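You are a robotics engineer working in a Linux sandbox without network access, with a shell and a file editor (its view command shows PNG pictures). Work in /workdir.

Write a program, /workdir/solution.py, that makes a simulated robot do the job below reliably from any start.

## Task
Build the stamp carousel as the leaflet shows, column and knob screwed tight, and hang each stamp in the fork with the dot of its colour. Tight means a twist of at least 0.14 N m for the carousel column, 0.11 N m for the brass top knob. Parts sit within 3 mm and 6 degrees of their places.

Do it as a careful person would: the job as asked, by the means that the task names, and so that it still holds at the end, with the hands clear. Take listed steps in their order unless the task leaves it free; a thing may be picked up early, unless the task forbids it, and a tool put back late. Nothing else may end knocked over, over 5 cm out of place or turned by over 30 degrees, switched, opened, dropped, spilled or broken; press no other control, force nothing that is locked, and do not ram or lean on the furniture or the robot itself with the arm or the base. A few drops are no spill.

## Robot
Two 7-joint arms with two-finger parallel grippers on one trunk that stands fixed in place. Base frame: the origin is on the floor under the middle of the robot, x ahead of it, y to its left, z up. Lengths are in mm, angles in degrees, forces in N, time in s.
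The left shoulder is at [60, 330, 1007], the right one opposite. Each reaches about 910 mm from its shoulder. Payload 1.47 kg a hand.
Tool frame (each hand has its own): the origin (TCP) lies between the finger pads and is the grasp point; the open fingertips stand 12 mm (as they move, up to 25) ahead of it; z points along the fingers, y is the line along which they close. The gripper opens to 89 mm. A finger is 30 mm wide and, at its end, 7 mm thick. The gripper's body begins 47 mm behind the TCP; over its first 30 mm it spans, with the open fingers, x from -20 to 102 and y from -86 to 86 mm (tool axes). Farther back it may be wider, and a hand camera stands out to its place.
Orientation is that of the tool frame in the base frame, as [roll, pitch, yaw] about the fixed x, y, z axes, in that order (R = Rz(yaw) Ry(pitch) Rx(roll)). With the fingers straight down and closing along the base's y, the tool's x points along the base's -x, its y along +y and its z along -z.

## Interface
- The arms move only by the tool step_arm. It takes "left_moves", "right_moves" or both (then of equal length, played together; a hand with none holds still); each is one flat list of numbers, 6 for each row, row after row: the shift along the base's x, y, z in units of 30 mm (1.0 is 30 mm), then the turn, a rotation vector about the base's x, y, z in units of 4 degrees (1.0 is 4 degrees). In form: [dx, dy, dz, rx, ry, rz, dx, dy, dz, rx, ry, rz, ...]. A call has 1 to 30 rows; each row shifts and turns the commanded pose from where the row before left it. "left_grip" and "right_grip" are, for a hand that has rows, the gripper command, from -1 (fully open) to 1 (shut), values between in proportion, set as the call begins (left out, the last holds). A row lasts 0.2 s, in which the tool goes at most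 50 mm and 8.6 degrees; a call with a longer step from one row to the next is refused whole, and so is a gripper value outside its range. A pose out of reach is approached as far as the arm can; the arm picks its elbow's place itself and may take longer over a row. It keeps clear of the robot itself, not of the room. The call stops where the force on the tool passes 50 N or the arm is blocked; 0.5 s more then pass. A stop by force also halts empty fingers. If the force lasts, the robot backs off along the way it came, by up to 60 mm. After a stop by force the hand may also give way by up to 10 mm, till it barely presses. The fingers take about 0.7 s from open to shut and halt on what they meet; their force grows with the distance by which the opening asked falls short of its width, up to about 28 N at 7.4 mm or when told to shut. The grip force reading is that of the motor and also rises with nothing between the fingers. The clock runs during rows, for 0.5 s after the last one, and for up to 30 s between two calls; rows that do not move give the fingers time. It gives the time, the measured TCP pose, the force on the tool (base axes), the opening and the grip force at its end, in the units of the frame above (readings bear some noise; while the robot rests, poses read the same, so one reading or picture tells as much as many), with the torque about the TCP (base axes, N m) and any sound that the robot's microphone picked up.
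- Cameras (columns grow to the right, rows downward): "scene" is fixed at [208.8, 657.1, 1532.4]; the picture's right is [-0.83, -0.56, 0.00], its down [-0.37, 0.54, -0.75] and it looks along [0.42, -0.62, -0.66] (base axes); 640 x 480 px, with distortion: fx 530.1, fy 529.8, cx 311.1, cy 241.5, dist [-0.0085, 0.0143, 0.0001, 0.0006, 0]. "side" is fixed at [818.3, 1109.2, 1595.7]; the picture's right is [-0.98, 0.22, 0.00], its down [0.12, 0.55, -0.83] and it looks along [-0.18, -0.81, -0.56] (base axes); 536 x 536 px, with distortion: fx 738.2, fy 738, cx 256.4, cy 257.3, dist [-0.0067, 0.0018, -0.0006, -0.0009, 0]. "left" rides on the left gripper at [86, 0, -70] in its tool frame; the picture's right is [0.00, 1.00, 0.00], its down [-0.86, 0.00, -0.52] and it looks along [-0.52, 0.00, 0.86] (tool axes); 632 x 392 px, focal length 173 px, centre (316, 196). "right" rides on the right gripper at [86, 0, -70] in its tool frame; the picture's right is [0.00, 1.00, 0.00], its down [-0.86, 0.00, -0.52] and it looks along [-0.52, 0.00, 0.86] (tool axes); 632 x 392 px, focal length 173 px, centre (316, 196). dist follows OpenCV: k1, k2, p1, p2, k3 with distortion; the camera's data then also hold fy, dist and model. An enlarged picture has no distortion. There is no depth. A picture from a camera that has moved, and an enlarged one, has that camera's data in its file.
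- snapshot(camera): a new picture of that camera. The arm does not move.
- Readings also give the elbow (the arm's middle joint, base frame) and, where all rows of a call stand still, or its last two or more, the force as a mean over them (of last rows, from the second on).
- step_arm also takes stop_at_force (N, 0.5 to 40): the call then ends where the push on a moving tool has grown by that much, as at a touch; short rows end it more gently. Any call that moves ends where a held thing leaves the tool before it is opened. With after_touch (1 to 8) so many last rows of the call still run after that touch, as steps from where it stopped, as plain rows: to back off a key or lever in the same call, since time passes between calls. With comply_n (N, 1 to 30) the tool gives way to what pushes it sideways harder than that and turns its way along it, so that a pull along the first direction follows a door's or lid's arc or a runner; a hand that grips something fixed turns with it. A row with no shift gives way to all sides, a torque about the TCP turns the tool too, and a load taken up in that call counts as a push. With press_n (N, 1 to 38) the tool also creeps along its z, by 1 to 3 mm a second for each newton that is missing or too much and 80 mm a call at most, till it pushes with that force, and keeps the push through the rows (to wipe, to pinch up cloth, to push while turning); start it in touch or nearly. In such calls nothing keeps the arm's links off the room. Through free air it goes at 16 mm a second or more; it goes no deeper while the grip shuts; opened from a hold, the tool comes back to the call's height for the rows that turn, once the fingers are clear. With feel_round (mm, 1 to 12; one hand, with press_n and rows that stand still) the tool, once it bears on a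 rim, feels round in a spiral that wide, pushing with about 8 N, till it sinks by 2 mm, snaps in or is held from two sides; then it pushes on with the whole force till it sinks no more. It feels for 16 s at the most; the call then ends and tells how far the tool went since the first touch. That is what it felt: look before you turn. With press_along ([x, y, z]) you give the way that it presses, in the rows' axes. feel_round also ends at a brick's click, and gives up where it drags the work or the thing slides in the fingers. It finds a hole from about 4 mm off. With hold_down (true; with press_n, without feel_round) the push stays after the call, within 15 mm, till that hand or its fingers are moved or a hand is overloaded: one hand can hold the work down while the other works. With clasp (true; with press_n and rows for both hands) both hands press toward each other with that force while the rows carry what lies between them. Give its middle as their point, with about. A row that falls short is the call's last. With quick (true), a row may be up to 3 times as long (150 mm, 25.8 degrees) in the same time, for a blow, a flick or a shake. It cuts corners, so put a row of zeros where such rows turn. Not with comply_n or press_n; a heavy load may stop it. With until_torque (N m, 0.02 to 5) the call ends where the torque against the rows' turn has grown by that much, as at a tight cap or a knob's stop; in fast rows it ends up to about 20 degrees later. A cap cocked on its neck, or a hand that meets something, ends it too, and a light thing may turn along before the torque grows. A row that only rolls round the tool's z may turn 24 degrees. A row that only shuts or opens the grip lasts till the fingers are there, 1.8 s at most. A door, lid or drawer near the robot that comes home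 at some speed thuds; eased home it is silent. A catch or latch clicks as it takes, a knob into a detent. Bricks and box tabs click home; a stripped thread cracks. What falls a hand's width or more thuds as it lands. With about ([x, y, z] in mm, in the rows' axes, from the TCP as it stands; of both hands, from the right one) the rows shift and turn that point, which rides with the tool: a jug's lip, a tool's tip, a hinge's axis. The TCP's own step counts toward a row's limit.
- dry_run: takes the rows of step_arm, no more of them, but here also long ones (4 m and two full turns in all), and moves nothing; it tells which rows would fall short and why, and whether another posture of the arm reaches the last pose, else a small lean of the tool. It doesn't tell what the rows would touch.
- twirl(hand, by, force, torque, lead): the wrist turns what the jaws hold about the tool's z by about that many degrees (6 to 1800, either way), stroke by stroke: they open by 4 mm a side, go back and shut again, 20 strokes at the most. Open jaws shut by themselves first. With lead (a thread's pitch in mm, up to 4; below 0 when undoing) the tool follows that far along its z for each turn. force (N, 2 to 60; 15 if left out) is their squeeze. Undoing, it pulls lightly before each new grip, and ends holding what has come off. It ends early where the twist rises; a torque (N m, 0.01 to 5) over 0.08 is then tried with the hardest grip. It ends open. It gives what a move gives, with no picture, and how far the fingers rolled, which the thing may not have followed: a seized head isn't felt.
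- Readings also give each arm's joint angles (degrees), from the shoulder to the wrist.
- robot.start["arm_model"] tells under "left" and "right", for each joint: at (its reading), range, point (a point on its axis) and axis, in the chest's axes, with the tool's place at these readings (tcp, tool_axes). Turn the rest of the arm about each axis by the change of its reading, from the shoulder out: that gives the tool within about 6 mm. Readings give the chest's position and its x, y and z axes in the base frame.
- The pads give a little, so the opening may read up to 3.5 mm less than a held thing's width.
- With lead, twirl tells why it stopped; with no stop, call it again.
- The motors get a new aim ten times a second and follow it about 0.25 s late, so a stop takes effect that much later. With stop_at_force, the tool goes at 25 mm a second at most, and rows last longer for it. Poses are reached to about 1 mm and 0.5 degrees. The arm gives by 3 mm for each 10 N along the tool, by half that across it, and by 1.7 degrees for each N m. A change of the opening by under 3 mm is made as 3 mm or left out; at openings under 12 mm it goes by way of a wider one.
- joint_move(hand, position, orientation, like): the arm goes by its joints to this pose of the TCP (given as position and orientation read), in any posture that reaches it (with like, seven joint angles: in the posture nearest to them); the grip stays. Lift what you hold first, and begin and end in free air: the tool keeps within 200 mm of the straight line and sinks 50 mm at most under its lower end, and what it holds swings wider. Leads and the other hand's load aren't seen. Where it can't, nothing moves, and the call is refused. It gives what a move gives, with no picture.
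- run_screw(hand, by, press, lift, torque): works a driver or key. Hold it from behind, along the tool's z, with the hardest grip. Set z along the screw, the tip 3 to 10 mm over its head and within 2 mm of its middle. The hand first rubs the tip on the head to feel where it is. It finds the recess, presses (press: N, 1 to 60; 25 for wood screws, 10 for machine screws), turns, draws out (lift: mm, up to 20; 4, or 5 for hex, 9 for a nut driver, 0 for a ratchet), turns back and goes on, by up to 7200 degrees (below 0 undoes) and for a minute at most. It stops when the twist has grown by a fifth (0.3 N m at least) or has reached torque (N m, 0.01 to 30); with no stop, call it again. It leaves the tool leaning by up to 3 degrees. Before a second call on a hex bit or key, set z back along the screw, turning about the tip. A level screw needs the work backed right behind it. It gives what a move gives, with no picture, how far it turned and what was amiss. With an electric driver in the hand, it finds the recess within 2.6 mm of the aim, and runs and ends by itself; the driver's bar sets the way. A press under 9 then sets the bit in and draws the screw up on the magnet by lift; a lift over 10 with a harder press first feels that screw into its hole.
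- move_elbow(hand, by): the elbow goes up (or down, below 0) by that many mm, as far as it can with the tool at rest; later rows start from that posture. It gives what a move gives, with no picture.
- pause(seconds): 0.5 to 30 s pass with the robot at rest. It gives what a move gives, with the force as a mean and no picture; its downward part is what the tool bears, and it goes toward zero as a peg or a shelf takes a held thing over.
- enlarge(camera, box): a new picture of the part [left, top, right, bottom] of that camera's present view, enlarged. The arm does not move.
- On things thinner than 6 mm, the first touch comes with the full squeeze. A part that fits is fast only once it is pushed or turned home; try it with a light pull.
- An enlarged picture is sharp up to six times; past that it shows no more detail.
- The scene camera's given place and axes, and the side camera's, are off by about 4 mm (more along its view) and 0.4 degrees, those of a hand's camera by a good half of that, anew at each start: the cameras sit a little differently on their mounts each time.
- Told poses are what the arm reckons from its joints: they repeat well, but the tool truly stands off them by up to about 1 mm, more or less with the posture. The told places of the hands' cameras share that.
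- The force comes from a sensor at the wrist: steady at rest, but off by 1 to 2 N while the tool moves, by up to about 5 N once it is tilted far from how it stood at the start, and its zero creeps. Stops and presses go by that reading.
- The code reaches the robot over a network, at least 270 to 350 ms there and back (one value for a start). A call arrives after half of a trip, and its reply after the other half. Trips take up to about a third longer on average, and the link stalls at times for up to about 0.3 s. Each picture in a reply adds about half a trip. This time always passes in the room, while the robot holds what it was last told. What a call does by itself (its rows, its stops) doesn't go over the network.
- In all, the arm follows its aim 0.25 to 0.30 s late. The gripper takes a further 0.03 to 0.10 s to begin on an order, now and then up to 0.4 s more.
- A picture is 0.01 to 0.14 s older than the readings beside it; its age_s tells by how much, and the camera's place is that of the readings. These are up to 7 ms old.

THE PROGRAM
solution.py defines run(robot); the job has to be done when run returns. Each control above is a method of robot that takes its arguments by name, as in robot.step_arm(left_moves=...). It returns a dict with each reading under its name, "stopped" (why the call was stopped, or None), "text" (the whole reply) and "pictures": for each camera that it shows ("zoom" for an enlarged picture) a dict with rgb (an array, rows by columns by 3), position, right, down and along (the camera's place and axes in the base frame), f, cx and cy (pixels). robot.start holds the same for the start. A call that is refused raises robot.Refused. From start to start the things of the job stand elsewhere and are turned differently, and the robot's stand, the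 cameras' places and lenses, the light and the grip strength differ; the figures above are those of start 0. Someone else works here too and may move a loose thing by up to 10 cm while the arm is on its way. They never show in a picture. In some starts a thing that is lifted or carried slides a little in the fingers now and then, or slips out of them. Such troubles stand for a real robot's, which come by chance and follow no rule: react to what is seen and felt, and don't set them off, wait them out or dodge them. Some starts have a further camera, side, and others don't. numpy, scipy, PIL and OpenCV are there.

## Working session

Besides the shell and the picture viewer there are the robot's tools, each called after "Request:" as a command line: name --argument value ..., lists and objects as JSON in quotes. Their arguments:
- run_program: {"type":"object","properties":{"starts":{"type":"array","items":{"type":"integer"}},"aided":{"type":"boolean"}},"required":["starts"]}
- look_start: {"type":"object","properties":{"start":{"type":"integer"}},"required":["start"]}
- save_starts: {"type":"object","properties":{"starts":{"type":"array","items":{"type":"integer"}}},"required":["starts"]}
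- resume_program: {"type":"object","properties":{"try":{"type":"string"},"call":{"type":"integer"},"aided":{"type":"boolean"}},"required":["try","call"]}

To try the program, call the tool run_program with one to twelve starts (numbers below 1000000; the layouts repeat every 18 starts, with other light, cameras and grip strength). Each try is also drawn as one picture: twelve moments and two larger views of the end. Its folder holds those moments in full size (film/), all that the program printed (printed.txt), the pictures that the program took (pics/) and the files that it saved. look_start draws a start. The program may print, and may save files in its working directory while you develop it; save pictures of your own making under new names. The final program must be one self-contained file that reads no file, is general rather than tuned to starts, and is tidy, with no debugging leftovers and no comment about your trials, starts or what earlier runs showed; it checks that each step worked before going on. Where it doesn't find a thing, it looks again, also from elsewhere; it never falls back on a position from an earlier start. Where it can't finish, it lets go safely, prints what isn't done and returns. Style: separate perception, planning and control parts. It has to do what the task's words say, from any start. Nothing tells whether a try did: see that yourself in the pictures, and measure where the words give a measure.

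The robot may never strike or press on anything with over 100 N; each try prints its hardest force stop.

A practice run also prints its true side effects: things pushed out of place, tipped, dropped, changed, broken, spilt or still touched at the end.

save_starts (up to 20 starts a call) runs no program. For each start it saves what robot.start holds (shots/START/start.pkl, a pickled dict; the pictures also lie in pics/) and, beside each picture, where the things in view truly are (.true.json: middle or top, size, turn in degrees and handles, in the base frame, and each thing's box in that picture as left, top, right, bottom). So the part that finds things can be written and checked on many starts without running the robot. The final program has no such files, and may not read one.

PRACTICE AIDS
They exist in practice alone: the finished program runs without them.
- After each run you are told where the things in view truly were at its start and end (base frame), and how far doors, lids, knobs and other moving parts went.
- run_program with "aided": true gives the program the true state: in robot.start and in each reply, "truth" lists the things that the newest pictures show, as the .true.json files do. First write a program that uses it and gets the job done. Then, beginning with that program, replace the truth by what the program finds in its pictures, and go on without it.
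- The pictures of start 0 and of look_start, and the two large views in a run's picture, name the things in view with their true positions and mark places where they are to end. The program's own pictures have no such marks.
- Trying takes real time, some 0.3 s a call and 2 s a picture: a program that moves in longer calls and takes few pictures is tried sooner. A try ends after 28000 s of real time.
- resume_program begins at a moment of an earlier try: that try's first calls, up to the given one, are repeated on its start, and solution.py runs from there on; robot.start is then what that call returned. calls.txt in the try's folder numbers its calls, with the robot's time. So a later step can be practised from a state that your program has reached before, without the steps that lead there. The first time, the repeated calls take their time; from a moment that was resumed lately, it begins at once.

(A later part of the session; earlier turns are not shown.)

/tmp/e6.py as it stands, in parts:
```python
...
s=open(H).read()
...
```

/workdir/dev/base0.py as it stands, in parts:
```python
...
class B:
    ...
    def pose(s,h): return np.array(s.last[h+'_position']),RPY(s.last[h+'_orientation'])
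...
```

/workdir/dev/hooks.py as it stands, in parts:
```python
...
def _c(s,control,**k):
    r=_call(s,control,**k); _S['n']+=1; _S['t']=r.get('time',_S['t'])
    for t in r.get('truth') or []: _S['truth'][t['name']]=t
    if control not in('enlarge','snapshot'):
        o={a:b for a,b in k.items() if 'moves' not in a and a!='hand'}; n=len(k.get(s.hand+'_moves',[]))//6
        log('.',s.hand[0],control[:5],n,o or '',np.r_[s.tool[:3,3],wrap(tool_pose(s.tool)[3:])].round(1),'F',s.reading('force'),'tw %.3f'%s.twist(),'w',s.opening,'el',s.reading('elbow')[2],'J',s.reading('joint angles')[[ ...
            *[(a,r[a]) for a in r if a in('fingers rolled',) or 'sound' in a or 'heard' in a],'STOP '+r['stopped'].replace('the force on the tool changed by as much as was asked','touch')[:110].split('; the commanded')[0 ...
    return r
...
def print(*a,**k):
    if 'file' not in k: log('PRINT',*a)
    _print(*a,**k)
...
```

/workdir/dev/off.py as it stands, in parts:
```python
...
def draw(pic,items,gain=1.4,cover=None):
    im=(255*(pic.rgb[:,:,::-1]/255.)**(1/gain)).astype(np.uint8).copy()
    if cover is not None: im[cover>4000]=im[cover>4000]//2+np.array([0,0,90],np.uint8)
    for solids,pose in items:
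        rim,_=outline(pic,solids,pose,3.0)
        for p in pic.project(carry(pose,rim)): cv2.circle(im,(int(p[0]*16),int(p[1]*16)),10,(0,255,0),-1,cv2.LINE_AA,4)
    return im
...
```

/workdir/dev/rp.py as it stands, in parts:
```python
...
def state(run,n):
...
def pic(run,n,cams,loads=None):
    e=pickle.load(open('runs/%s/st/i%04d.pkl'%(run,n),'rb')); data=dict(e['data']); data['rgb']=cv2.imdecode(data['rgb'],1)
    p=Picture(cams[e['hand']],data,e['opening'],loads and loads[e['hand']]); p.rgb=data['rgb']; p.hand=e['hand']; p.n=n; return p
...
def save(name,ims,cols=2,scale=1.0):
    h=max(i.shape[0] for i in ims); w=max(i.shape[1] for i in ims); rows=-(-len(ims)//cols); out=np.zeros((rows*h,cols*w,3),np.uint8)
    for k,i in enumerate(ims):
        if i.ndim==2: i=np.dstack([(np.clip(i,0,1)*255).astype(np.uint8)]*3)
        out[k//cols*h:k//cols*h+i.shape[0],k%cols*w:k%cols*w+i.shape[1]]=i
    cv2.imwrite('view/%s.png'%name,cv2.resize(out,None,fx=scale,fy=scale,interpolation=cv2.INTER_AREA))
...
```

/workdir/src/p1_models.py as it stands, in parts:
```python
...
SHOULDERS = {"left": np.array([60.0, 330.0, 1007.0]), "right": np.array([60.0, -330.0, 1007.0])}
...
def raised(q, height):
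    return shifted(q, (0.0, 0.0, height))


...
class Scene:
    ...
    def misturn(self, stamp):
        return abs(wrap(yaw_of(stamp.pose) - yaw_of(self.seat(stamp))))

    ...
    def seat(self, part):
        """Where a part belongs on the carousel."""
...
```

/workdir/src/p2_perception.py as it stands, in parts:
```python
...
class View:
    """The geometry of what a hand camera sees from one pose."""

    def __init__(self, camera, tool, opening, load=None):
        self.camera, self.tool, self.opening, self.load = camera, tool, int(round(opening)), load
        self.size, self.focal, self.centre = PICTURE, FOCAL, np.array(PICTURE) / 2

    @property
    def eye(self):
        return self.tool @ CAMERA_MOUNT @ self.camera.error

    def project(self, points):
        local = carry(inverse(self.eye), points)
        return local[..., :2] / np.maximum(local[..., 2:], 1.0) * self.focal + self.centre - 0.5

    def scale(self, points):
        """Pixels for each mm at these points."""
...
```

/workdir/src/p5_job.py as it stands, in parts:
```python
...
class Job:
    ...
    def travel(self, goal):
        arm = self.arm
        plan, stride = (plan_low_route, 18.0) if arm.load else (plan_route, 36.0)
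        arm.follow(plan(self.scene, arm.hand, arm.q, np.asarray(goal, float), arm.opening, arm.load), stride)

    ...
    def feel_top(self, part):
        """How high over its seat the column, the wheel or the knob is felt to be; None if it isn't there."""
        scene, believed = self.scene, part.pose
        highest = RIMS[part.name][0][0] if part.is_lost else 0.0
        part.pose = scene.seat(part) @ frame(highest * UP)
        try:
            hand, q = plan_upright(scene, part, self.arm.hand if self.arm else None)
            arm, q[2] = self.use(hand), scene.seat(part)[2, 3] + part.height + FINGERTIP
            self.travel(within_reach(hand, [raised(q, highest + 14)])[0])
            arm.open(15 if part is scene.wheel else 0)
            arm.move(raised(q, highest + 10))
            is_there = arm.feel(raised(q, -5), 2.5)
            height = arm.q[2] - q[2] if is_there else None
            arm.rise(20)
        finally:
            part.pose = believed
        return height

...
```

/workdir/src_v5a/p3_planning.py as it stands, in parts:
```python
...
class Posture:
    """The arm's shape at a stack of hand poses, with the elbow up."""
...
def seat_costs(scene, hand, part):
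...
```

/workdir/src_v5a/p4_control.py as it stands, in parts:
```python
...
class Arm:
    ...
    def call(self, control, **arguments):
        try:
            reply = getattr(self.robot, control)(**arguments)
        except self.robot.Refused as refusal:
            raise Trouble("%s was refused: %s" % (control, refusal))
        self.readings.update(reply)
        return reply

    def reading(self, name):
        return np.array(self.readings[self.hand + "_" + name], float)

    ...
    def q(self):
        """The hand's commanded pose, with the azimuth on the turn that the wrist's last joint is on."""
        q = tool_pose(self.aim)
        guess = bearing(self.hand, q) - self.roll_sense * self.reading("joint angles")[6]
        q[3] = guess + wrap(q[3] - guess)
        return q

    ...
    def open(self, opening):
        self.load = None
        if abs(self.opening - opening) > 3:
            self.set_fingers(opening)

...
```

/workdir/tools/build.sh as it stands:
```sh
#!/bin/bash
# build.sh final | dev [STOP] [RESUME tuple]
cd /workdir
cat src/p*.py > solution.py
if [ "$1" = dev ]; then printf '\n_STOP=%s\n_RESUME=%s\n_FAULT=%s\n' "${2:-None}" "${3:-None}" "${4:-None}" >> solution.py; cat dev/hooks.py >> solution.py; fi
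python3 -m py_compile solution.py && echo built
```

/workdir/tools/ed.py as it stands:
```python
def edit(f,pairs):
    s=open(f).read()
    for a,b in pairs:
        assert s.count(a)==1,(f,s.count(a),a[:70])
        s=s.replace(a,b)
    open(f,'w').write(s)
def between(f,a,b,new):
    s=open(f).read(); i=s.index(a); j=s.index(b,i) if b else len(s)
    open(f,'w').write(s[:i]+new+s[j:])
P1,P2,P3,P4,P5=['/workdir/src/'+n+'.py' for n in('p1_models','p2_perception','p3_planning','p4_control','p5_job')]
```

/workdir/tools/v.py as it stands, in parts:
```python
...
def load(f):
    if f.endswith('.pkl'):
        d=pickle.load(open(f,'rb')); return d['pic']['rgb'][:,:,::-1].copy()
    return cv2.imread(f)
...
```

```bash
cd /workdir; cp -r src src_v5b; python3 - <<'E'
exec(open('tools/ed.py').read())
edit(P4,[('''    @property
    def is_tangled(self):''','''    def lift_elbow(self):
        """Bring the elbow back up if it has drifted aside, where it could meet the furniture."""
        level = Posture(self.hand, self.q[None]).level[0]
        if abs(np.cross(level, self.reading("elbow") - SHOULDERS[self.hand])[2]) > 45:
            self.call("move_elbow", hand=self.hand, by=150)
            self.aim = self.tool

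    @property
    def is_tangled(self):''')])
edit(P5,[('''        plan, stride = (plan_low_route, 18.0) if arm.load else (plan_route, 36.0)
''','''        arm.lift_elbow()
        plan, stride = (plan_low_route, 18.0) if arm.load else (plan_route, 36.0)
'''),('raised(q, -5), 2.5)','raised(q, -9), 2.5)')])
edit('dev/hooks.py',[("""'el',s.reading('elbow')[2],'J',s.reading('joint angles')[[0,2,4,5,6]].round(),""","""'el',s.reading('elbow')[2],'J',s.reading('joint angles')[[0,2,4,5,6]].round(),'J2 %d ey %d aside %d'%(s.reading('joint angles')[1],s.reading('elbow')[1],np.cross(Posture(s.hand,s.q[None]).level[0],s.reading('elbow')-SHOULDERS[s.hand])[2]),r['text'][:150] if control=='move_elbow' and _S['n']<30 else '',""")])
E
sed -i 's/s\/ el \[0-9.\]+ J \\\[\[^\]\]\*\\\]\/\//s\/ el [0-9.]+ J \\[[^]]*\\]( J2 [-0-9]+ ey [-0-9]+ aside [-0-9]+)?\/\//' tools/lg.sh; cat tools/lg.sh; tools/build.sh dev 2
```

```text
#!/bin/bash
# lg.sh run from to : compact log between calls
awk -v a=$2 -v b=$3 '$1>=a && $1<=b' runs/$1/log.txt | sed -E 's/^ *([0-9]+) +[0-9.]+ +/\1 /; s/ el [0-9.]+ J \[[^]]*\]( J2 [-0-9]+ ey [-0-9]+ aside [-0-9]+)?//; s/ +/ /g; s/STOP stopped in row ([0-9]+) \([a-z]+ hand\):/STOP \1/; s/\{.stop_at_force.: ([0-9.]+)\}/f\1/; s/step_ //' | cut -c1-${4:-170}
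built
```

Request:
run_program --starts '[76,73,71]' --aided true

```text
start 76: the program ran to its end; ended at 155 s after 65 calls; force stops 0; side effects: none; picture: runs/020_start76/film.png
truly, at the start (base frame, mm): iron carousel foot middle [518.0, 159.0, 819.0], turned 121.0 degrees; carousel wheel middle [470.0, 353.0, 811.0], turned -1.0 degrees; red office stamp middle [568.0, -129.0, 837.0], turned 140.0 degrees; yellow office stamp middle [626.0, -33.0, 837.0], turned -90.0 degrees; green office stamp middle [436.0, -83.0, 837.0], turned -120.0 degrees; blue office stamp middle [725.0, -192.0, 837.0], turned -54.0 degrees; purple office stamp middle [421.0, -213.0, 837.0], turned 175.0 degrees; black office stamp middle [393.0, 113.0, 837.0], turned 106.0 degrees; carousel column middle [729.0, 373.0, 869.0], turned -27.0 degrees; brass top knob middle [624.0, 286.0, 813.0], turned -22.0 degrees
truly, at the end (base frame, mm): iron carousel foot middle [518.0, 159.0, 819.0], turned 121.0 degrees; carousel wheel middle [470.0, 353.0, 811.0], turned -1.0 degrees; red office stamp middle [568.0, -129.0, 837.0], turned 140.0 degrees; yellow office stamp middle [626.0, -33.0, 837.0], turned -90.0 degrees; green office stamp middle [436.0, -83.0, 837.0], turned -120.0 degrees; blue office stamp middle [725.0, -192.0, 837.0], turned -54.0 degrees; purple office stamp middle [421.0, -213.0, 837.0], turned 175.0 degrees; black office stamp middle [393.0, 113.0, 837.0], turned 106.0 degrees; carousel column middle [729.0, 373.0, 869.0], turned -27.0 degrees; brass top knob middle [624.0, 286.0, 813.0], turned -22.0 degrees; stamp carousel leaflet middle [774.0, 120.0, 933.0], turned -90.0 degrees
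truly, parts that move: top tissue drawer slides from 0 (shut) to 336 (open) mm: 0 at the start, 0 to 0 on the way, 0 at the end
Not done: screw the column on, put the wheel on, screw the knob on, hang the red stamp, hang the yellow stamp, hang the green stamp, hang the blue stamp, hang the purple stamp, hang the black stamp
CHECK column [211. 214.  50.] wheel [-48. 194.  -8.] knob [106. 127.  -6.] red [235.7 -79.  130.2   0. ] yellow [ 163.7  -79.  -119.4    0. ] green [ 198.9  -79.  -101.3    0. ] blue [350.9 -79.  -84.5   0. ] purple [ 327.8  -79.  -170.4    0. ] black [ 76.6 -79.  175.8   0. ]
end t=141 calls=62 cpu=14

start 73: the program ran to its end; ended at 149 s after 65 calls; force stops 0; side effects: none; picture: runs/020_start73/film.png
truly, at the start (base frame, mm): iron carousel foot middle [564.0, 144.0, 819.0], turned 4.0 degrees; carousel wheel middle [544.0, 399.0, 811.0], turned 3.0 degrees; red office stamp middle [717.0, -266.0, 837.0], turned -61.0 degrees; yellow office stamp middle [586.0, -14.0, 837.0], turned -32.0 degrees; green office stamp middle [654.0, -170.0, 837.0], turned 91.0 degrees; blue office stamp middle [509.0, -265.0, 837.0], turned -53.0 degrees; purple office stamp middle [565.0, -79.0, 837.0], turned -97.0 degrees; black office stamp middle [475.0, -63.0, 837.0], turned -99.0 degrees; carousel column middle [700.0, 287.0, 869.0], turned -37.0 degrees; brass top knob middle [465.0, 159.0, 813.0], turned -12.0 degrees
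truly, at the end (base frame, mm): iron carousel foot middle [564.0, 144.0, 819.0], turned 4.0 degrees; carousel wheel middle [544.0, 399.0, 811.0], turned 3.0 degrees; red office stamp middle [717.0, -266.0, 837.0], turned -61.0 degrees; yellow office stamp middle [586.0, -14.0, 837.0], turned -32.0 degrees; green office stamp middle [654.0, -170.0, 837.0], turned 91.0 degrees; blue office stamp middle [509.0, -265.0, 837.0], turned -53.0 degrees; purple office stamp middle [565.0, -79.0, 837.0], turned -97.0 degrees; black office stamp middle [475.0, -63.0, 837.0], turned -99.0 degrees; carousel column middle [700.0, 287.0, 869.0], turned -37.0 degrees; brass top knob middle [465.0, 159.0, 813.0], turned -12.0 degrees; stamp carousel leaflet middle [824.0, 31.0, 933.0], turned -87.0 degrees
truly, parts that move: top tissue drawer slides from 0 (shut) to 336 (open) mm: 0 at the start, 0 to 0 on the way, 0 at the end
Not done: screw the column on, put the wheel on, screw the knob on, hang the red stamp, hang the yellow stamp, hang the green stamp, hang the blue stamp, hang the purple stamp, hang the black stamp
CHECK column [136. 143.  50.] wheel [-20. 255.  -8.] knob [-99.  15.  -6.] red [381.  -79.  -81.5   0. ] yellow [102.9 -79.  -39.9   0. ] green [270. -79.  75.   0.] blue [356.1 -79.  -45.3   0. ] purple [166.4 -79.  -97.3   0. ] black [168.7 -79.  -75.7   0. ]
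end t=136 calls=62 cpu=14

start 71: the program ran to its end; ended at 143 s after 63 calls; force stops 0; side effects: none; picture: runs/020_start71/film.png
truly, at the start (base frame, mm): iron carousel foot middle [660.0, 102.0, 819.0], turned -95.0 degrees; carousel wheel middle [595.0, 364.0, 811.0], turned -50.0 degrees; red office stamp middle [523.0, -99.0, 837.0], turned -32.0 degrees; yellow office stamp middle [635.0, -80.0, 837.0], turned -180.0 degrees; green office stamp middle [633.0, -167.0, 837.0], turned 99.0 degrees; blue office stamp middle [543.0, 39.0, 837.0], turned 62.0 degrees; purple office stamp middle [670.0, -254.0, 837.0], turned 163.0 degrees; black office stamp middle [560.0, -49.0, 837.0], turned -5.0 degrees; carousel column middle [742.0, 352.0, 869.0], turned -19.0 degrees; brass top knob middle [690.0, -28.0, 813.0], turned -148.0 degrees
truly, at the end (base frame, mm): iron carousel foot middle [660.0, 102.0, 819.0], turned -95.0 degrees; carousel wheel middle [595.0, 364.0, 811.0], turned -50.0 degrees; red office stamp middle [523.0, -99.0, 837.0], turned -32.0 degrees; yellow office stamp middle [635.0, -80.0, 837.0], turned -180.0 degrees; green office stamp middle [633.0, -167.0, 837.0], turned 99.0 degrees; blue office stamp middle [543.0, 39.0, 837.0], turned 62.0 degrees; purple office stamp middle [670.0, -254.0, 837.0], turned 163.0 degrees; black office stamp middle [560.0, -49.0, 837.0], turned -5.0 degrees; carousel column middle [742.0, 352.0, 869.0], turned -19.0 degrees; brass top knob middle [690.0, -28.0, 813.0], turned -148.0 degrees
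truly, parts that move: top tissue drawer slides from 0 (shut) to 336 (open) mm: 0 at the start, 0 to 0 on the way, 0 at the end
Not done: screw the column on, put the wheel on, screw the knob on, hang the red stamp, hang the yellow stamp, hang the green stamp, hang the blue stamp, hang the purple stamp, hang the black stamp
CHECK column [ 82. 250.  50.] wheel [-65. 262.  -8.] knob [  30. -130.   -6.] red [186.6 -79.    2.3   0. ] yellow [ 127.1  -79.  -172.2    0. ] green [213.8 -79.  104.7   0. ] blue [ 76.3 -79.  123.7   0. ] purple [299.5 -79.  161.4   0. ] black [124.5 -79.   28.5   0. ]
end t=129 calls=60 cpu=15
```

```bash
cd /workdir; grep " \. " runs/020_start76/log.txt | sed -E 's/F \[[^]]*\] tw [-0-9.]+ w [0-9.]+//; s/ +/ /g' | cut -c1-220
```

```text
 1 2.0 . l step_ 6 [ 354.3 165.3 1130. 179.9 0.1] el 1287.0 J [ 62. -23. -11. 92. -139.] J2 -28 ey 425 aside 69 
 2 3.5 . l move_ 0 {'by': 150} [ 353.8 165.2 1129.9 179.9 0.1] el 1293.2 J [ 43. -10. -4. 91. -146.] J2 -26 ey 393 aside 28 time: 3.5
 3 10.4 . l step_ 30 [ 400.9 495.4 1129.9 22.2 0.1] el 1301.1 J [-11. -12. -4. 90. -0.] J2 -18 ey 332 aside -20 
 4 12.0 . l step_ 3 [ 401.5 499.1 1130. 24.8 0.1] el 1302.0 J [-12. -12. -4. 90. 2.] J2 -18 ey 332 aside -19 
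 5 13.7 . r step_ 4 [ 358.4 -157.3 1129.8 -180. 0. ] el 1287.8 J [ 65. -25. -11. 92. -138.] J2 -27 ey -425 aside -72 
 6 15.2 . r move_ 0 {'by': 150} [ 358.6 -157.4 1129.5 -180. 0. ] el 1293.0 J [ 52. -16. -7. 91. -143.] J2 -25 ey -401 aside -42 time: 15.2
 7 22.1 . r step_ 30 [ 468.7 -59.6 1120.8 0. 35.2] el 1297.0 J [ 10. 27. -15. 49. 45.] J2 -20 ey -317 aside 43 
 9 23.9 . r move_ 0 {'by': 150} [ 468.7 -59.7 1120.8 0. 35.2] el 1297.0 J [ 10. 27. -15. 49. 45.] J2 -20 ey -317 aside 52 time: 23.9
 10 27.2 . r step_ 12 [ 450.3 -330.2 1119.6 0.1 34.9] el 1253.7 J [ 10. -8. -10. 47. 7.] J2 -44 ey -367 aside 80 
 12 30.7 . r step_ 10 [ 400.3 -499.8 1130.3 -25.2 0. ] el 1299.8 J [ 0. -21. -7. 90. 5.] J2 -19 ey -348 aside -18 
 13 33.6 . l step_ 10 [ 449.4 330. 1120.4 0.2 34.8] el 1254.9 J [ 0. -0. -0. 46. 0.] J2 -43 ey 331 aside 73 
 15 37.6 . l step_ 12 [ 469.8 60.3 1119.9 0.3 34.8] el 1292.2 J [-4. 38. -7. 48. 39.] J2 -23 ey 292 aside -38 
 17 40.3 . l move_ 0 {'by': 150} [ 470.3 60.5 1120.1 0.2 34.8] el 1296.1 J [ 5. 31. -12. 49. 43.] J2 -21 ey 308 aside -61 time: 40.3
 18 44.0 . l step_ 14 [ 459.9 292.9 1003.2 -21. 30.4] el 1275.9 J [ 16. -14. 2. 32. -20.] J2 -35 ey 376 aside -44 
 20 48.3 . l step_ 14 [ 343.7 25.5 1024.7 4. 30.3] el 1266.0 J [ 5. 46. 1. 49. 53.] J2 -35 ey 305 aside -29 
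 22 50.5 . l move_ 0 {'by': 150} [ 343.8 25.6 1025.4 4. 30.4] el 1292.8 J [ 36. 20. -22. 52. 71.] J2 -25 ey 362 aside -48 time: 50.5
 23 56.3 . l step_ 24 [ 563.7 200.9 1007.9 -130.4 -0.2] el 1288.0 J [ 50. -38. 7. 72. -121.] J2 10 ey 280 aside 47 
 25 60.1 . l step_ 12 [511.5 217.9 974.1 -81.1 -0.1] el 1301.0 J [ 52. -38. -1. 64. -66.] J2 -1 ey 321 aside 3 
 27 64.2 . l step_ 13 [572. 134.5 970.6 -21.1 0. ] el 1271.0 J [ 58. -43. 14. 69. -10.] J2 19 ey 236 aside -66 
 29 66.2 . l move_ 0 {'by': 150} [572. 134.6 970.8 -21.1 0. ] el 1275.0 J [ 43. -25. 7. 68. -5.] J2 16 ey 260 aside -26 time: 66.2
 30 69.9 . l step_ 13 [568.4 191.6 981. 39.2 0.1] el 1284.0 J [ 44. -32. 7. 68. 50.] J2 12 ey 277 aside -15 
 32 73.8 . l step_ 12 [ 520.8 92. 1008.2 89.1 -0.1] el 1289.0 J [ 55. -30. 5. 72. 113.] J2 9 ey 270 aside -38 
 34 79.7 . l step_ 19 [ 400. 499.7 1129.9 25.2 0.1] el 1267.0 J [ 46. -50. -26. 97. 24.] J2 -34 ey 458 aside 83 
 35 81.7 . l joint 0 {'position': [400.0, 500.0, 1130.0], 'orientation': [180.0, 0.0, 24.999999999999996], 'like': [26.56505117707799, -0.0, -0.0, 106.7, -0.0, 96.8, 0.0]} [ 400.4 500.2 1129.4 25. 0.2] el 1299.0 J [ 4. -
 36 87.9 . r step_ 26 [ 365.7 153.6 1003.1 46.7 29.8] el 1299.1 J [ 30. 29. -13. 29. 22.] J2 0 ey -282 aside 55 
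 38 91.6 . r step_ 11 [ 474.1 -57. 1025.3 46.9 30. ] el 1303.0 J [ 26. 6. 17. 33. -27.] J2 -15 ey -336 aside 18 
 40 97.5 . r step_ 22 [541.8 110.3 970.4 -63. 0.2] el 1198.0 J [ 33. 16. -10. 81. 110.] J2 40 ey -193 aside 22 
 42 101.3 . r step_ 11 [454.6 172.8 973.2 -13.4 0.1] el 1210.9 J [ 36. 25. -15. 79. 73.] J2 37 ey -183 aside 0 
 44 105.4 . r step_ 13 [513.2 152.5 997.1 46.9 -0.2] el 1175.1 J [ 33. 31. -22. 90. 8.] J2 46 ey -175 aside -54 
 46 109.6 . r step_ 13 [536.3 96.1 973.7 106.7 -0.2] el 1200.0 J [ 16. 43. -28. 82. -51.] J2 41 ey -233 aside -83 
 48 111.8 . r move_ 0 {'by': 150} [536.6 96.2 973.8 106.7 -0.1] el 1213.8 J [ 33. 14. -8. 78. -61.] J2 35 ey -203 aside -20 
 49 114.9 . r step_ 11 [467.7 178.9 970.4 157. 0. ] el 1196.1 J [ 38. 23. -15. 82. -99.] J2 41 ey -173 aside 4 
 51 123.0 . r step_ 30 [ 470. -59.3 1120.6 0. 35. ] el 1297.1 J [ 8. 28. -14. 49. 44.] J2 -20 ey -314 aside 59 
 52 124.2 . r step_ 1 [ 470.1 -59.2 1120.5 0. 35. ] el 1297.1 J [ 8. 28. -14. 49. 44.] J2 -20 ey -314 aside 59 
 54 125.9 . r move_ 0 {'by': 150} [ 470.1 -59.2 1120.6 0. 35. ] el 1297.1 J [ 8. 28. -14. 49. 44.] J2 -20 ey -314 aside 54 
 55 129.3 . r step_ 12 [ 450.1 -330.2 1119.7 0.2 35.3] el 1252.9 J [ 10. -8. -10. 46. 7.] J2 -44 ey -366 aside 81 
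 57 132.7 . r step_ 10 [ 400.1 -500.1 1129.9 -24.7 0.2] el 1300.1 J [ 0. -21. -7. 90. 5.] J2 -19 ey -349 aside -19 
 58 134.0 . l move_ 0 {'by': 150} [ 399.7 500.4 1129.7 25. -0.2] el 1299.2 J [ 4. -24. -8. 90. 6.] J2 -19 ey 356 aside 46 
 59 136.9 . l step_ 10 [ 449.5 329.6 1120.5 0.1 35.3] el 1252.0 J [ 12. -9. -12. 47. 9.] J2 -44 ey 372 aside 111 
 61 140.8 . l step_ 12 [ 470.5 59.8 1120. -0.1 35.2] el 1297.8 J [ 12. 25. -16. 49. 46.] J2 -20 ey 320 aside -9 
```

```bash
cd /workdir; python3 - <<'E'
import json,glob,numpy as np
for s in range(18):
    f=glob.glob('shots/%d/pics/*scene.true.json'%s)[0]; d=json.load(open(f)); d=d if isinstance(d,list) else d['things'] if 'things' in d else d
    P=np.array([t['centre'][:2] for t in d if 'centre' in t and ('stamp' in t['name'] or 'carousel' in t['name'] or 'knob' in t['name']) and 'leaflet' not in t['name']])
    ft=[t['centre'] for t in d if 'foot' in t['name']][0]
    print(s,P.min(0).round(),P.max(0).round(),np.round(ft[:2]),[ (t['name'],np.round(t.get('centre',t.get('top',[0])))) for t in d if not('stamp' in t['name'] or 'carousel' in t['name'] or 'knob' in t['name'])][:3])
E
grep -n "PRINT\|INJECT\|=== STEP" runs/019_start72/log.txt | cut -c1-160 | head -60
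```

```text
0 [ 521. -284.] [790. 393.] [675.  92.] []
1 [ 465. -266.] [717. 399.] [564. 144.] []
2 [ 556. -414.] [765. 166.] [ 675. -134.] []
3 [ 469. -271.] [740. 311.] [635.   9.] []
4 [ 393. -213.] [729. 373.] [518. 159.] []
5 [ 468. -342.] [801. 284.] [621. -10.] []
6 [ 528. -262.] [734. 302.] [625.  26.] []
7 [ 431. -193.] [679. 366.] [504. 158.] []
8 [ 486. -259.] [714. 287.] [524.  93.] []
9 [ 494. -393.] [740. 229.] [ 523. -110.] []
10 [ 431. -347.] [749. 208.] [525. -22.] []
11 [ 480. -365.] [805. 199.] [587.   6.] []
12 [ 498. -244.] [701. 349.] [537. -24.] []
13 [ 520. -281.] [862. 393.] [622. 132.] []
14 [ 519. -320.] [812. 247.] [623. -37.] []
15 [ 511. -360.] [797. 239.] [636.  35.] []
16 [ 470. -365.] [730. 196.] [632. -96.] []
17 [ 523. -254.] [742. 364.] [660. 102.] []
1:   0    0.0  === STEP 0 call 0
38:  44  105.5  === STEP 1 call 44
57:  54  131.6  === STEP 2 call 54
115:  95  328.3  === STEP 3 call 95
139: 110  356.9  PRINT Trouble: the wheel slipped out of the fingers
187: 141  427.2  === STEP 4 call 141
210: 155  453.7  PRINT Trouble: the knob slipped out of the fingers
287: 203  700.0  === STEP 5 call 203
341: 239  786.3  === STEP 6 call 239
393: 273  874.0  === STEP 7 call 273
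469: 323  991.1  === STEP 8 call 323
498: 342 1036.1    INJECT black r 76 h 88
502: 345 1040.6  PRINT Trouble: the black stamp slipped out of the fingers
521: 353 1061.9  PRINT Trouble: no hand can get at the black stamp
538: 360 1079.0  PRINT Trouble: no hand can get at the black stamp
539: 360 1079.0  === STEP 9 call 360
599: 397 1176.7  === STEP 10 call 397
626: 414 1211.4  PRINT Trouble: the yellow stamp slipped out of the fingers
707: 460 1317.8  === STEP 11 call 460
770: 500 1468.6  PRINT Trouble: the black stamp was not found
836: 542 1623.1  PRINT Trouble: the black stamp was not found
903: 585 1782.5  PRINT Trouble: the black stamp was not found
904: 585 1782.5  === STEP 12 call 585
971: 628 1945.5  PRINT Trouble: the black stamp was not found
1011: 651 1993.8  PRINT Trouble: the grip on the black stamp failed
1078: 694 2149.4  PRINT Trouble: the black stamp was not found
1079: 694 2149.4  === STEP 13 call 694
1146: 737 2308.4  PRINT Trouble: the black stamp was not found
1212: 779 2467.6  PRINT Trouble: the black stamp was not found
1278: 821 2629.7  PRINT Trouble: the black stamp was not found
1279: 821 2629.7  === STEP 14 call 821
1284: 823 2639.5  PRINT Not done: hang the black stamp
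```

```bash
cd /workdir; tools/lg.sh 019_start72 323 361 200; cat > dev/t34.py <<'E'
exec(open('/workdir/dev/rp.py').read())
run='019_start72'
S,cams,loads,T,by=state(run,353); st=by['black stamp']
print(st.pose.round(1),S.seat(st).round(1),S.loading_side,S.misturn(st), T['black office stamp'])
for h in SHOULDERS: print(h,seat_costs(S,h,st)[:4].round())
ims=[draw(pic(run,n,cams),[(st.solids,st.pose)]) for n in (349,351,353)]
save('k',ims,2)
E
ls runs/019_start72/st | grep i03[45]
```

```text
323 hanging purple stamp sharp 35.4 lab 1.00 misturn -1.0 ERR [-0.81 -0.56 0. ] yaw 0.6 tilt 0
323 < review None [] ERR [ 0.59 -1.12 0.5 ] yaw -0.4 tilt 0
323 === STEP 8 call 323
323 > hang black stamp
323 > slide_in black stamp
323 > fetch black stamp 
323 > read_label black stamp
323 > park
324 . l 22 [ 399.8 500. 1130.4 24.8 0. ] F [ 0.1 -0.6 -0.5] tw -0.010 w 88.9 
325 . l joint 0 {'position': [400.0, 500.0, 1130.0], 'orientation': [180.0, 0.0, 24.999999999999996], 'like': [26.56505117707799, -0.0, -0.0, 108.0, -0.0, 89.7, -0.0]} [ 400. 500.4 1129.9 24.8 0. ] F 
325 > measure_carousel [660.9 34. 963.6 61.6 20. ]
326 . r 24 [662.6 35.3 992.9 76.7 14.9] F [-0.9 -0.5 0.4] tw -0.029 w 45.6 
328 . r 13 [619.9 69.7 993.1 21.5 15. ] F [-1.1 0.1 0.4] tw -0.029 w 45.6 
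329 near wheel 0.93 d [0.27 1.93 0. ] ERR [0.85 0.82 0.5 ] yaw -0.5 tilt 0
329 > pick black stamp T(right to [62. 20.] lean 0 [663. 39. 879.])True 
330 . r 16 [ 783.8 -191.3 930.1 -28.1 20. ] F [-1. -0.4 0.4] tw -0.021 w 45.6 
332 seen black stamp 0.75 [ 790.7 -195.4 800. ] -102.0/0.0 ERR [ 0.65 -1.41 0. ] yaw -0.0 tilt 0
332 > grip black stamp [-25.9 0. 80.6] -105.9/160.0 24.00
333 . r 5 [ 788.3 -194.2 910.3 -27.2 19.9] F [-1.3 -0.3 0.5] tw -0.021 w 45.6 
334 . r 8 f4.0 [ 788.1 -194.3 883.8 -27.2 19.9] F [-0.6 0.3 0.3] tw -0.034 w 45.6 
335 . r 3 [ 788.1 -194.3 884.3 -27.2 19.9] F [-0.8 -0.1 0.6] tw -0.024 w 45.6 
336 . r 1 {'right_grip': 1.0} [ 788.1 -194.4 884.3 -27.2 19.9] F [-0.9 -0.2 0.6] tw -0.036 w 23.9 
337 . r 6 [ 787.8 -194.1 907. -27.2 19.9] F [-1.2 0.3 0.3] tw -0.025 w 23.9 
338 load black stamp d [-0.18 0. 0.5 ] rot [ 0.16 -0. -0.44] end [-0.18 0. 0.5 ] w 23.9 ERR [ 1.27 -0.36 -1.83] yaw 0.4 tilt 2
338 < pick True 
338 < fetch [662.7 38.8 879. ] -13.5/0.0 
338 route 0.1s (787,-194,25) (753,-189,25) (717,-171,25) (691,-136,25) (666,-101,25) (655,-65,34) (646,-36,62) (651,-5,91)
339 . r 20 [650.7 -6. 973.6 61.3 20. ] F [-1.3 -0.2 0.2] tw -0.036 w 23.9 
340 load black stamp d [-0.37 -0. 1.01] rot [ 0.07 -0. -0.2 ] end [-0.37 -0. 1.01] w 23.9 ERR [ 1.21 0.44 -2.3 ] yaw 1.1 tilt 1
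341 . r 4 [650.8 -5.9 974.6 60.7 20. ] F [-1.2 -0.6 0.3] tw -0.040 w 23.9 
342 . r 11 f2.5 [657.6 17.3 974.3 60.8 20. ] F [-1. -0.4 0.1] tw -0.033 w 23.9 
342 INJECT black r 76 h 88
343 . r 1 {'right_grip': 0.14831460674157304} [657.6 17.2 974.5 60.7 20. ] F [-0.9 -0.2 0.3] tw -0.037 w 37.6 
344 . r pause 0 {'seconds': 1.0} [657.6 17.2 974.4 60.8 20. ] F [-1. -0.3 0.3] tw -0.037 w 37.6 
345 . r 1 {'right_grip': 1.0} [659. 15.7 978.6 60.6 20.1] F [-1.5 -2.1 4.4] tw -0.040 w 0.0 
345 PRINT Trouble: the black stamp slipped out of the fingers
345 > recover
346 . r 13 f6.0 [657. 17.4 987.5 60.8 20. ] F [-1.2 -0.4 0.2] tw -0.025 w 0.0 STOP 4 the held thing left the tool
346 > hang black stamp
346 > review black stamp
346 > park
347 . r 24 [ 400. -500.5 1129.9 -24.8 0.1] F [-0.7 -0.2 0.3] tw -0.030 w 0.0 
348 . l 20 [ 619.5 82.5 1033.1 11.5 15.2] F [ 0.3 -0.6 -0.2] tw 0.003 w 88.9 
350 . l 15 [ 654.6 146.5 1033.2 -68.8 15. ] F [ 0.1 -0.6 0. ] tw -0.015 w 88.9 
351 near wheel 0.94 d [-0.36 -1.68 0. ] ERR [ 0.49 -0.86 0.5 ] yaw 0.2 tilt 0
351 near green stamp 0.73 d [-0.76 0.22 0. ] ERR [ 0.32 -1.04 0. ] yaw -1.2 tilt 0
351 near blue stamp 0.80 d [-1.66 0.47 0. ] ERR [-0.02 -0.42 0. ] yaw -2.2 tilt 0
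351 near purple stamp 0.76 d [-0.15 1.09 0. ] ERR [-0.11 -1.4 0. ] yaw 0.2 tilt 0
351 near black stamp 0.75 d [ -2.87 -21.25 0. ] ERR [-0.98 -5.72 -2. ] yaw 6.2 tilt 9
351 > look_at_side black stamp (-1)
352 . l 13 [583.5 -81.2 938.5 -27.8 14.8] F [ 0.1 -0.6 -0.2] tw -0.010 w 88.9 
353 hanging black stamp sharp 16.6 lab 1.00 misturn 173.0 ERR [-0.98 -5.72 -2. ] yaw 179.2 tilt 9
353 < review None ['bla'] ERR [ 0.49 -0.86 0.5 ] yaw 0.2 tilt 0
353 > retake black stamp
353 PRINT Trouble: no hand can get at the black stamp
353 > recover
354 . l 13 f6.0 [583.3 -81.5 984.2 -27.8 14.9] F [ 0.1 -0.7 -0.2] tw 0.002 w 88.9 
354 > hang black stamp
354 > review black stamp
355 . l 12 [ 643.1 140.6 1034.2 -56.5 15.2] F [ 0.1 -0.7 0. ] tw -0.011 w 88.9 
357 . l 15 [ 622.5 68.2 1032.3 23.7 14.7] F [ 0.3 -0.4 -0.1] tw 0.005 w 88.9 
358 near wheel 0.94 d [ 0.03 -0.05 0. ] ERR [ 0.52 -0.92 0.5 ] yaw 0.2 tilt 0
358 near green stamp 0.70 d [-0.51 -0.49 0. ] ERR [ 0.64 -1.81 0. ] yaw -1.2 tilt 0
358 near blue stamp 0.76 d [-1.23 0.16 0. ] ERR [ 0.46 -0.75 0. ] yaw -2.2 tilt 0
358 near purple stamp 0.75 d [-0.16 1.03 0. ] ERR [-0.1 -1.48 0. ] yaw 0.2 tilt 0
358 near black stamp 0.80 d [ -2.94 -21.27 0. ] ERR [-1.05 -5.78 -2. ] yaw 179.2 tilt 9
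358 > look_at_side black stamp (1)
359 . l 14 [583.6 -81.6 938.6 -27.6 14.9] F [ 0.1 -0.6 0.1] tw -0.011 w 88.9 
360 hanging black stamp sharp 16.9 lab 1.00 misturn 173.0 ERR [-1.05 -5.78 -2. ] yaw 179.2 tilt 9
360 < review None ['bla'] ERR [ 0.52 -0.92 0.5 ] yaw 0.2 tilt 0
360 > retake black stamp
360 PRINT Trouble: no hand can get at the black stamp
360 === STEP 9 call 360
360 > recover
361 . l 13 f6.0 [584. -81.8 984.9 -27.6 15. ] F [ 0.2 -0.7 -0.3] tw -0.009 w 88.9 
361 > hang red stamp
361 > slide_in red stamp
361 > fetch red stamp 
361 > read_label red stamp
361 > look_at_side red stamp (-1,1)
361 > park
i0340.pkl
i0349.pkl
i0351.pkl
i0353.pkl
i0356.pkl
i0358.pkl
```

```bash
cd /workdir; python3 dev/t34.py
```

```text
[[  1.    0.2   0.  662. ]
 [ -0.2   1.   -0.   15.3]
 [ -0.    0.    1.  879. ]
 [  0.    0.    0.    1. ]] [[  1.    0.2   0.  664.9]
 [ -0.2   1.    0.   36.5]
 [  0.    0.    1.  879. ]
 [  0.    0.    0.    1. ]] 255 0.0 {'name': 'black office stamp', 'centre': [663.0, 21.0, 918.0], 'size': [40.0, 24.0, 74.0], 'yaw': -17.0, 'tilt': 9, 'foot_top_z': [879.0, 957.0]}
left [[inf inf inf inf inf inf inf inf inf inf inf inf inf inf inf inf inf inf inf inf inf inf inf inf]
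 [ 3.  3.  3. inf inf inf inf inf inf inf inf inf inf inf inf inf inf inf inf  3.  3.  3. inf inf]
 [ 6.  6.  6.  6. inf inf inf inf inf inf inf inf inf inf inf inf inf inf  6.  5.  5.  6. inf inf]
 [11. 11. 11. 11. 11. inf inf inf inf inf inf inf inf inf inf inf inf inf 11. 10. 10. inf inf inf]]
right [[inf inf inf inf inf inf inf inf inf inf inf inf inf inf inf inf inf inf inf inf inf inf inf inf]
 [inf  3.  3.  3.  2.  3. inf inf inf inf inf inf inf inf inf inf inf inf inf inf inf inf inf inf]
 [ 6.  6.  6.  5.  5.  5.  5.  6. inf inf inf inf inf inf inf inf inf inf inf inf inf inf inf inf]
 [11. 11. 11. 10. 10. 10. 10. 10. inf inf inf inf inf inf inf inf inf inf inf inf inf inf inf inf]]
```

View /workdir/view/k.png

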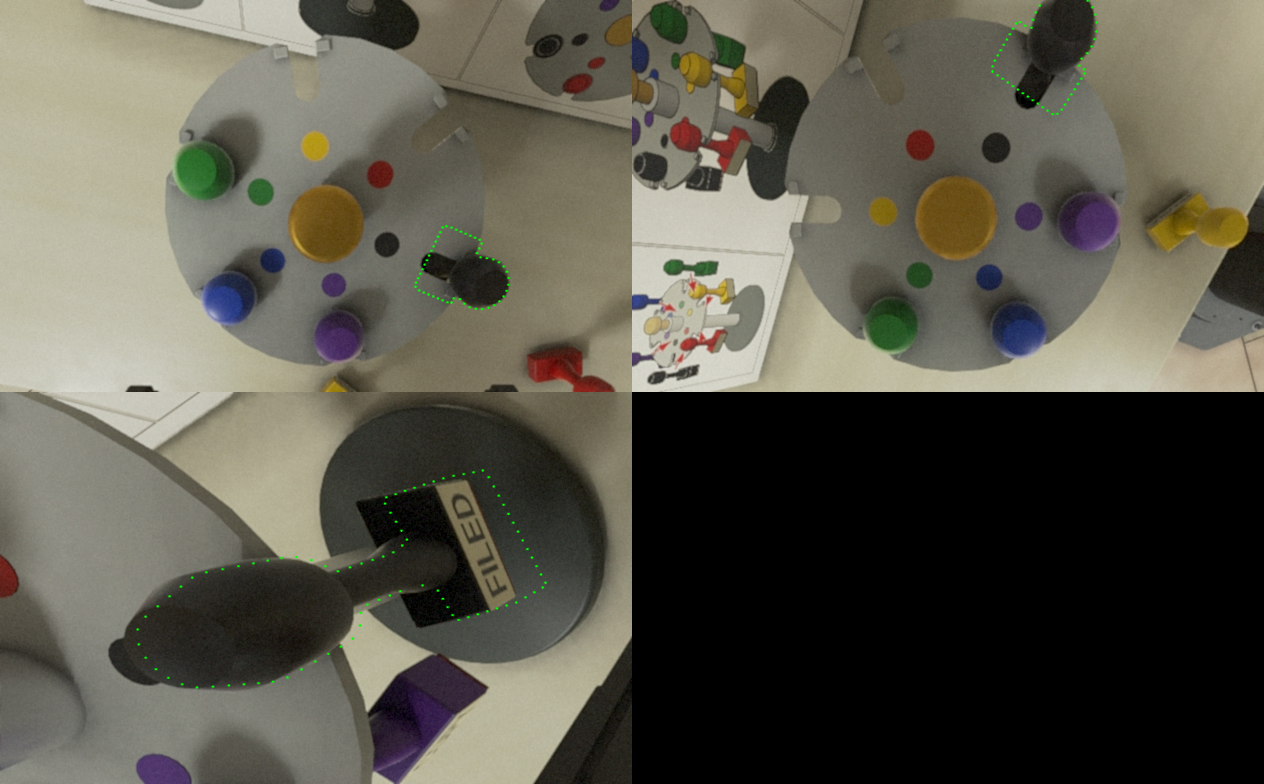

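```bash
cd /workdir; for r in 75 68 70 66 73 74; do echo "--- $r"; grep "PRINT\|INJECT" runs/019_start$r/log.txt | sed -E 's/ +/ /g' | cut -c1-120 | uniq -f2 | head -14; done
```

```text
--- 75
 156 460.3 INJECT knob r 100 h 139
 159 464.8 PRINT Trouble: the knob slipped out of the fingers
 170 491.9 PRINT Trouble: there is no free way for the left hand
 198 577.7 PRINT Not done: screw the knob on, hang the red stamp, hang the yellow stamp, hang the green stamp, hang the 
--- 68
 121 374.1 PRINT Trouble: the wheel slipped out of the fingers
 187 521.2 INJECT knob r 70 h 150
 190 525.9 PRINT Trouble: the knob slipped out of the fingers
 196 540.9 PRINT Trouble: the fallen knob can't be stood up
 199 563.9 PRINT Not done: screw the knob on, hang the red stamp, hang the yellow stamp, hang the green stamp, hang the 
--- 70
 86 215.2 INJECT column r 173 h 21
 90 220.9 PRINT Trouble: the column slid far in the fingers
 167 469.0 INJECT green r 98 h 35
 170 473.6 PRINT Trouble: the green stamp slipped out of the fingers
 207 549.4 PRINT Trouble: the wheel slipped out of the fingers
 302 902.2 PRINT Trouble: the black stamp slipped out of the fingers
 395 1154.4 PRINT Trouble: the black stamp could not be taken
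 405 1173.5 PRINT Trouble: the fingers met something on the way to the black stamp
 538 1473.0 PRINT Trouble: the green stamp does not hang right
 545 1490.2 PRINT Trouble: no hand can get at the green stamp
 584 1579.3 PRINT Trouble: the yellow stamp does not hang right
 681 1785.2 PRINT Trouble: no hand can get at the green stamp
 740 1936.7 PRINT Not done: hang the green stamp
--- 66
 153 449.9 INJECT knob r 93 h 150
 156 454.5 PRINT Trouble: the knob slipped out of the fingers
 319 969.2 INJECT yellow r 95 h 89
 322 973.8 PRINT Trouble: the yellow stamp slipped out of the fingers
 372 1093.3 PRINT Trouble: the yellow stamp does not hang right
 450 1260.8 INJECT black r 81 h 89
 453 1265.4 PRINT Trouble: the black stamp slipped out of the fingers
 584 1547.6 PRINT The carousel is built.
--- 73
 69 175.3 INJECT column r 183 h 22
 73 181.0 PRINT Trouble: the column slid far in the fingers
 150 432.2 INJECT wheel r 113 h 134
 153 436.7 PRINT Trouble: the wheel slipped out of the fingers
 254 788.7 PRINT Trouble: the yellow stamp slipped out of the fingers
 314 916.3 INJECT green r 114 h 72
 317 920.8 PRINT Trouble: the green stamp slipped out of the fingers
 582 1534.8 PRINT Trouble: the green stamp does not hang right
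 624 1630.9 PRINT The carousel is built.
--- 74
 106 349.1 PRINT Trouble: the column is not felt to be right down
 203 591.2 INJECT wheel r 22 h 187
 206 595.7 PRINT Trouble: the wheel slipped out of the fingers
 234 660.0 PRINT Trouble: the wheel was not found
 369 983.3 PRINT Not done: put the wheel on, screw the knob on, hang the red stamp, hang the yellow stamp, hang the gree
```

```bash
cd /workdir; tools/lg.sh 019_start70 296 410 170 | grep -v "^[0-9]* \. \|seen.* 0\.[0-2]" | head -120
```

```text
301 load black stamp d [-0. -0. 1.93] rot [ 0. 0. -0.37] end [-0. -0. 1.93] w 23.7 ERR [ 0.32 0.84 -2.33] yaw 0.1 tilt 0
301 < pick True 
301 < fetch [ 617.5 -151.2 879. ] -15.5/0.0 
301 route 0.1s (576,-364,23) (580,-340,26) (583,-320,42) (587,-297,66) (590,-282,87) (595,-251,91) (600,-226,91) (606,-192,91)
302 PRINT Trouble: the black stamp slipped out of the fingers
302 > recover
303 > hang black stamp
303 > review black stamp
308 near wheel 0.94 d [-0.06 -0.44 0. ] ERR [ 0.55 -1.09 0.5 ] yaw -0.3 tilt 0
308 near black stamp 0.08 d [ 6.96 18.54 0. ] ERR [-28.45 192.86 104. ] yaw 109.7 tilt 89
308 < review None ['bla'] ERR [ 0.55 -1.09 0.5 ] yaw -0.3 tilt 0
308 > slide_in black stamp
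308 > fetch black stamp 
308 > find black stamp
308 > look_round black stamp 130
312 seen black stamp 0.30 [ 696.9 -345. 810.2] -113.9/88.4 ERR [10.06 -4.03 -0.75] yaw 11.1 tilt 89
312 seen black stamp 0.48 [ 619.2 -309.9 822.2] -29.9/99.1 ERR [-2.18 -2.15 4.39] yaw 95.1 tilt 89
312 < look_round True 
312 > read_label black stamp
312 > pick black stamp T(right to [150. -25.] lean 99 [624. 96. 822.])False 
316 seen black stamp 0.39 [ 731.3 -362.7 822.2] 159.9/99.1 ERR [ 43.95 -24.11 4.39] yaw -75.1 tilt 89
316 > find black stamp
316 > look_round black stamp 130
321 seen black stamp 0.38 [ 653.4 -321.7 800. ] 148.8/0.0 ERR [ 0.41 4.34 25. ] yaw -86.2 tilt 89
321 seen black stamp 0.37 [ 631.3 -314.6 810.2] 57.5/88.4 ERR [ 9.53 -8.45 -0.75] yaw -177.5 tilt 89
321 seen black stamp 0.46 [ 619.2 -310.2 822.2] -29.7/99.1 ERR [-2.03 -2.33 4.39] yaw 95.3 tilt 89
321 < look_round True 
321 < pick False 
321 > read_label black stamp
321 > pick black stamp T(right to [150. -25.] lean 99 [624. 96. 822.])False 
325 seen black stamp 0.38 [ 731.3 -362.9 822.2] 159.6/99.1 ERR [ 44.04 -24.17 4.39] yaw -75.4 tilt 89
325 > find black stamp
325 > look_round black stamp 130
330 seen black stamp 0.37 [ 634. -312.2 810.2] 54.9/88.4 ERR [11.24 -7.49 -0.75] yaw 179.9 tilt 89
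330 seen black stamp 0.48 [ 619.7 -309.8 822.2] -30.2/99.1 ERR [-1.71 -2.19 4.39] yaw 94.8 tilt 89
330 < look_round True 
330 < pick False 
330 > read_label black stamp
330 > pick black stamp T(right to [150. -25.] lean 99 [624. 96. 822.])False 
330 > park
336 seen black stamp 0.38 [ 731.4 -362.3 822.2] 160.2/99.1 ERR [ 43.98 -23.94 4.39] yaw -74.8 tilt 89
336 > find black stamp
336 > look_round black stamp 130
341 seen black stamp 0.35 [ 655.2 -320.6 800. ] 150.3/0.0 ERR [ 2.2 5.39 25. ] yaw -84.7 tilt 89
341 seen black stamp 0.37 [ 632.9 -312.4 810.2] 54.6/88.4 ERR [10.02 -7.82 -0.75] yaw 179.6 tilt 89
341 seen black stamp 0.41 [ 629.5 -321. 822.2] -23.9/99.1 ERR [ 9.89 -9.81 4.39] yaw 101.1 tilt 89
341 < look_round False 
341 > survey 
345 > park
350 seen black stamp 0.34 [ 671.5 -278. 810.2] 2.0/88.4 ERR [19.75 11.08 -0.75] yaw 127.0 tilt 89
350 seen black stamp 0.46 [ 643.7 -285. 822.2] -63.0/99.1 ERR [7.26 8.42 4.39] yaw 62.0 tilt 89
350 > look_round black stamp 30
350 > park
355 seen black stamp 0.36 [ 652.6 -323. 800. ] 145.6/0.0 ERR [-0.38 2.98 25. ] yaw -89.4 tilt 89
355 seen black stamp 0.42 [ 625.3 -311.7 810.2] 59.2/88.4 ERR [ 4.12 -4.67 -0.75] yaw -175.8 tilt 89
355 seen black stamp 0.49 [ 621. -307.4 822.2] -32.7/99.1 ERR [-1.25 -1.1 4.39] yaw 92.3 tilt 89
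355 < look_round True 
355 < pick False 
355 > read_label black stamp
355 > pick black stamp T(right to [150. -20.] lean 99 [624. 96. 822.])False 
359 seen black stamp 0.42 [ 731.4 -360.1 822.2] 161.8/99.1 ERR [ 43.74 -22.63 4.39] yaw -73.2 tilt 89
359 < pick False 
359 > read_label black stamp
359 > pick black stamp T(right to [-45. 0.] lean 99 [614. 82. 822.])False 
362 seen black stamp 0.50 [ 615.2 -320.8 822.2] -19.8/99.1 ERR [-3.42 -7.18 4.39] yaw 105.2 tilt 89
362 < pick False 
362 > read_label black stamp
362 > pick black stamp T(right to [-30. -25.] lean 99 [ 534. -324. 822.])False 
365 seen black stamp 0.44 [ 733.5 -355.5 822.2] 167.2/99.1 ERR [ 44.9 -21.47 4.39] yaw -67.8 tilt 89
365 < pick False 
365 > read_label black stamp
365 > pick black stamp T(right to [-45. -5.] lean 99 [592. 82. 822.])False 
368 < pick False 
368 > read_label black stamp
368 > pick black stamp T(right to [-45. -20.] lean 99 [522. 82. 822.])False 
372 seen black stamp 0.32 [ 609. -341. 822.2] -1.0/99.1 ERR [ -7.49 -15.65 4.39] yaw 124.0 tilt 89
372 > find black stamp
372 > look_round black stamp 130
376 seen black stamp 0.37 [ 655.7 -320.8 800. ] 151.9/0.0 ERR [ 2.71 5.25 25. ] yaw -83.1 tilt 89
376 seen black stamp 0.38 [ 631.7 -314. 810.2] 56.8/88.4 ERR [ 9.66 -8.26 -0.75] yaw -178.2 tilt 89
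376 seen black stamp 0.45 [ 623.5 -313.5 822.2] -29.2/99.1 ERR [ 2.37 -5.27 4.39] yaw 95.8 tilt 89
376 < look_round False 
376 > survey 
380 > park
386 seen black stamp 0.35 [ 665.9 -279.2 810.2] 6.7/88.4 ERR [17.21 10.09 -0.75] yaw 131.7 tilt 89
386 seen black stamp 0.45 [ 643.7 -284.2 822.2] -63.9/99.1 ERR [6.75 8.95 4.39] yaw 61.1 tilt 89
386 > look_round black stamp 30
386 > park
391 seen black stamp 0.37 [ 652.9 -322.7 800. ] 144.0/0.0 ERR [-0.1 3.34 25. ] yaw -91.0 tilt 89
391 seen black stamp 0.49 [ 623.8 -307.1 810.2] 55.8/88.4 ERR [ 1.4 -1.93 -0.75] yaw -179.2 tilt 89
391 < look_round True 
391 < pick False 
391 > read_label black stamp
391 > pick black stamp T(right to [135. -15.] lean 99 [614. 82. 822.])False 
395 seen black stamp 0.44 [ 640.3 -325.8 822.2] -35.3/99.1 ERR [ 17.08 -20.85 4.39] yaw 89.7 tilt 89
395 < pick False 
395 PRINT Trouble: the black stamp could not be taken
395 > recover
396 > hang black stamp
396 > slide_in black stamp
396 > fetch black stamp 
396 > read_label black stamp
396 > pick black stamp T(right to [45. -5.] lean 99 [544. 104. 822.])False 
399 seen black stamp 0.49 [ 645. -316.1 822.2] -40.4/99.1 ERR [ 19.86 -13.79 4.39] yaw 84.6 tilt 89
399 < pick False 
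399 > read_label black stamp
399 > pick black stamp T(right to [75. -5.] lean 99 [551. 87. 822.])False 
402 seen black stamp 0.46 [ 645.1 -314.4 822.2] -40.5/99.1 ERR [ 19.87 -12.11 4.39] yaw 84.5 tilt 89
402 > grip black stamp [-2. 0. 15.8] 180.0/85.9 20.60
405 PRINT Trouble: the fingers met something on the way to the black stamp
405 === STEP 6 call 405
405 > recover
406 > hang red stamp
406 > slide_in red stamp
406 > fetch red stamp 
406 > read_label red stamp
406 > measure_carousel [ 671.3 -136.3 962.7 -45.3 10. ]
410 near wheel 0.94 d [ 0.02 -0.09 0. ] ERR [ 0.57 -1.18 0.5 ] yaw -0.4 tilt 0
410 > pick red stamp T(right to [-45. 10.] lean 0 [ 672. -137. 879.])True 
```

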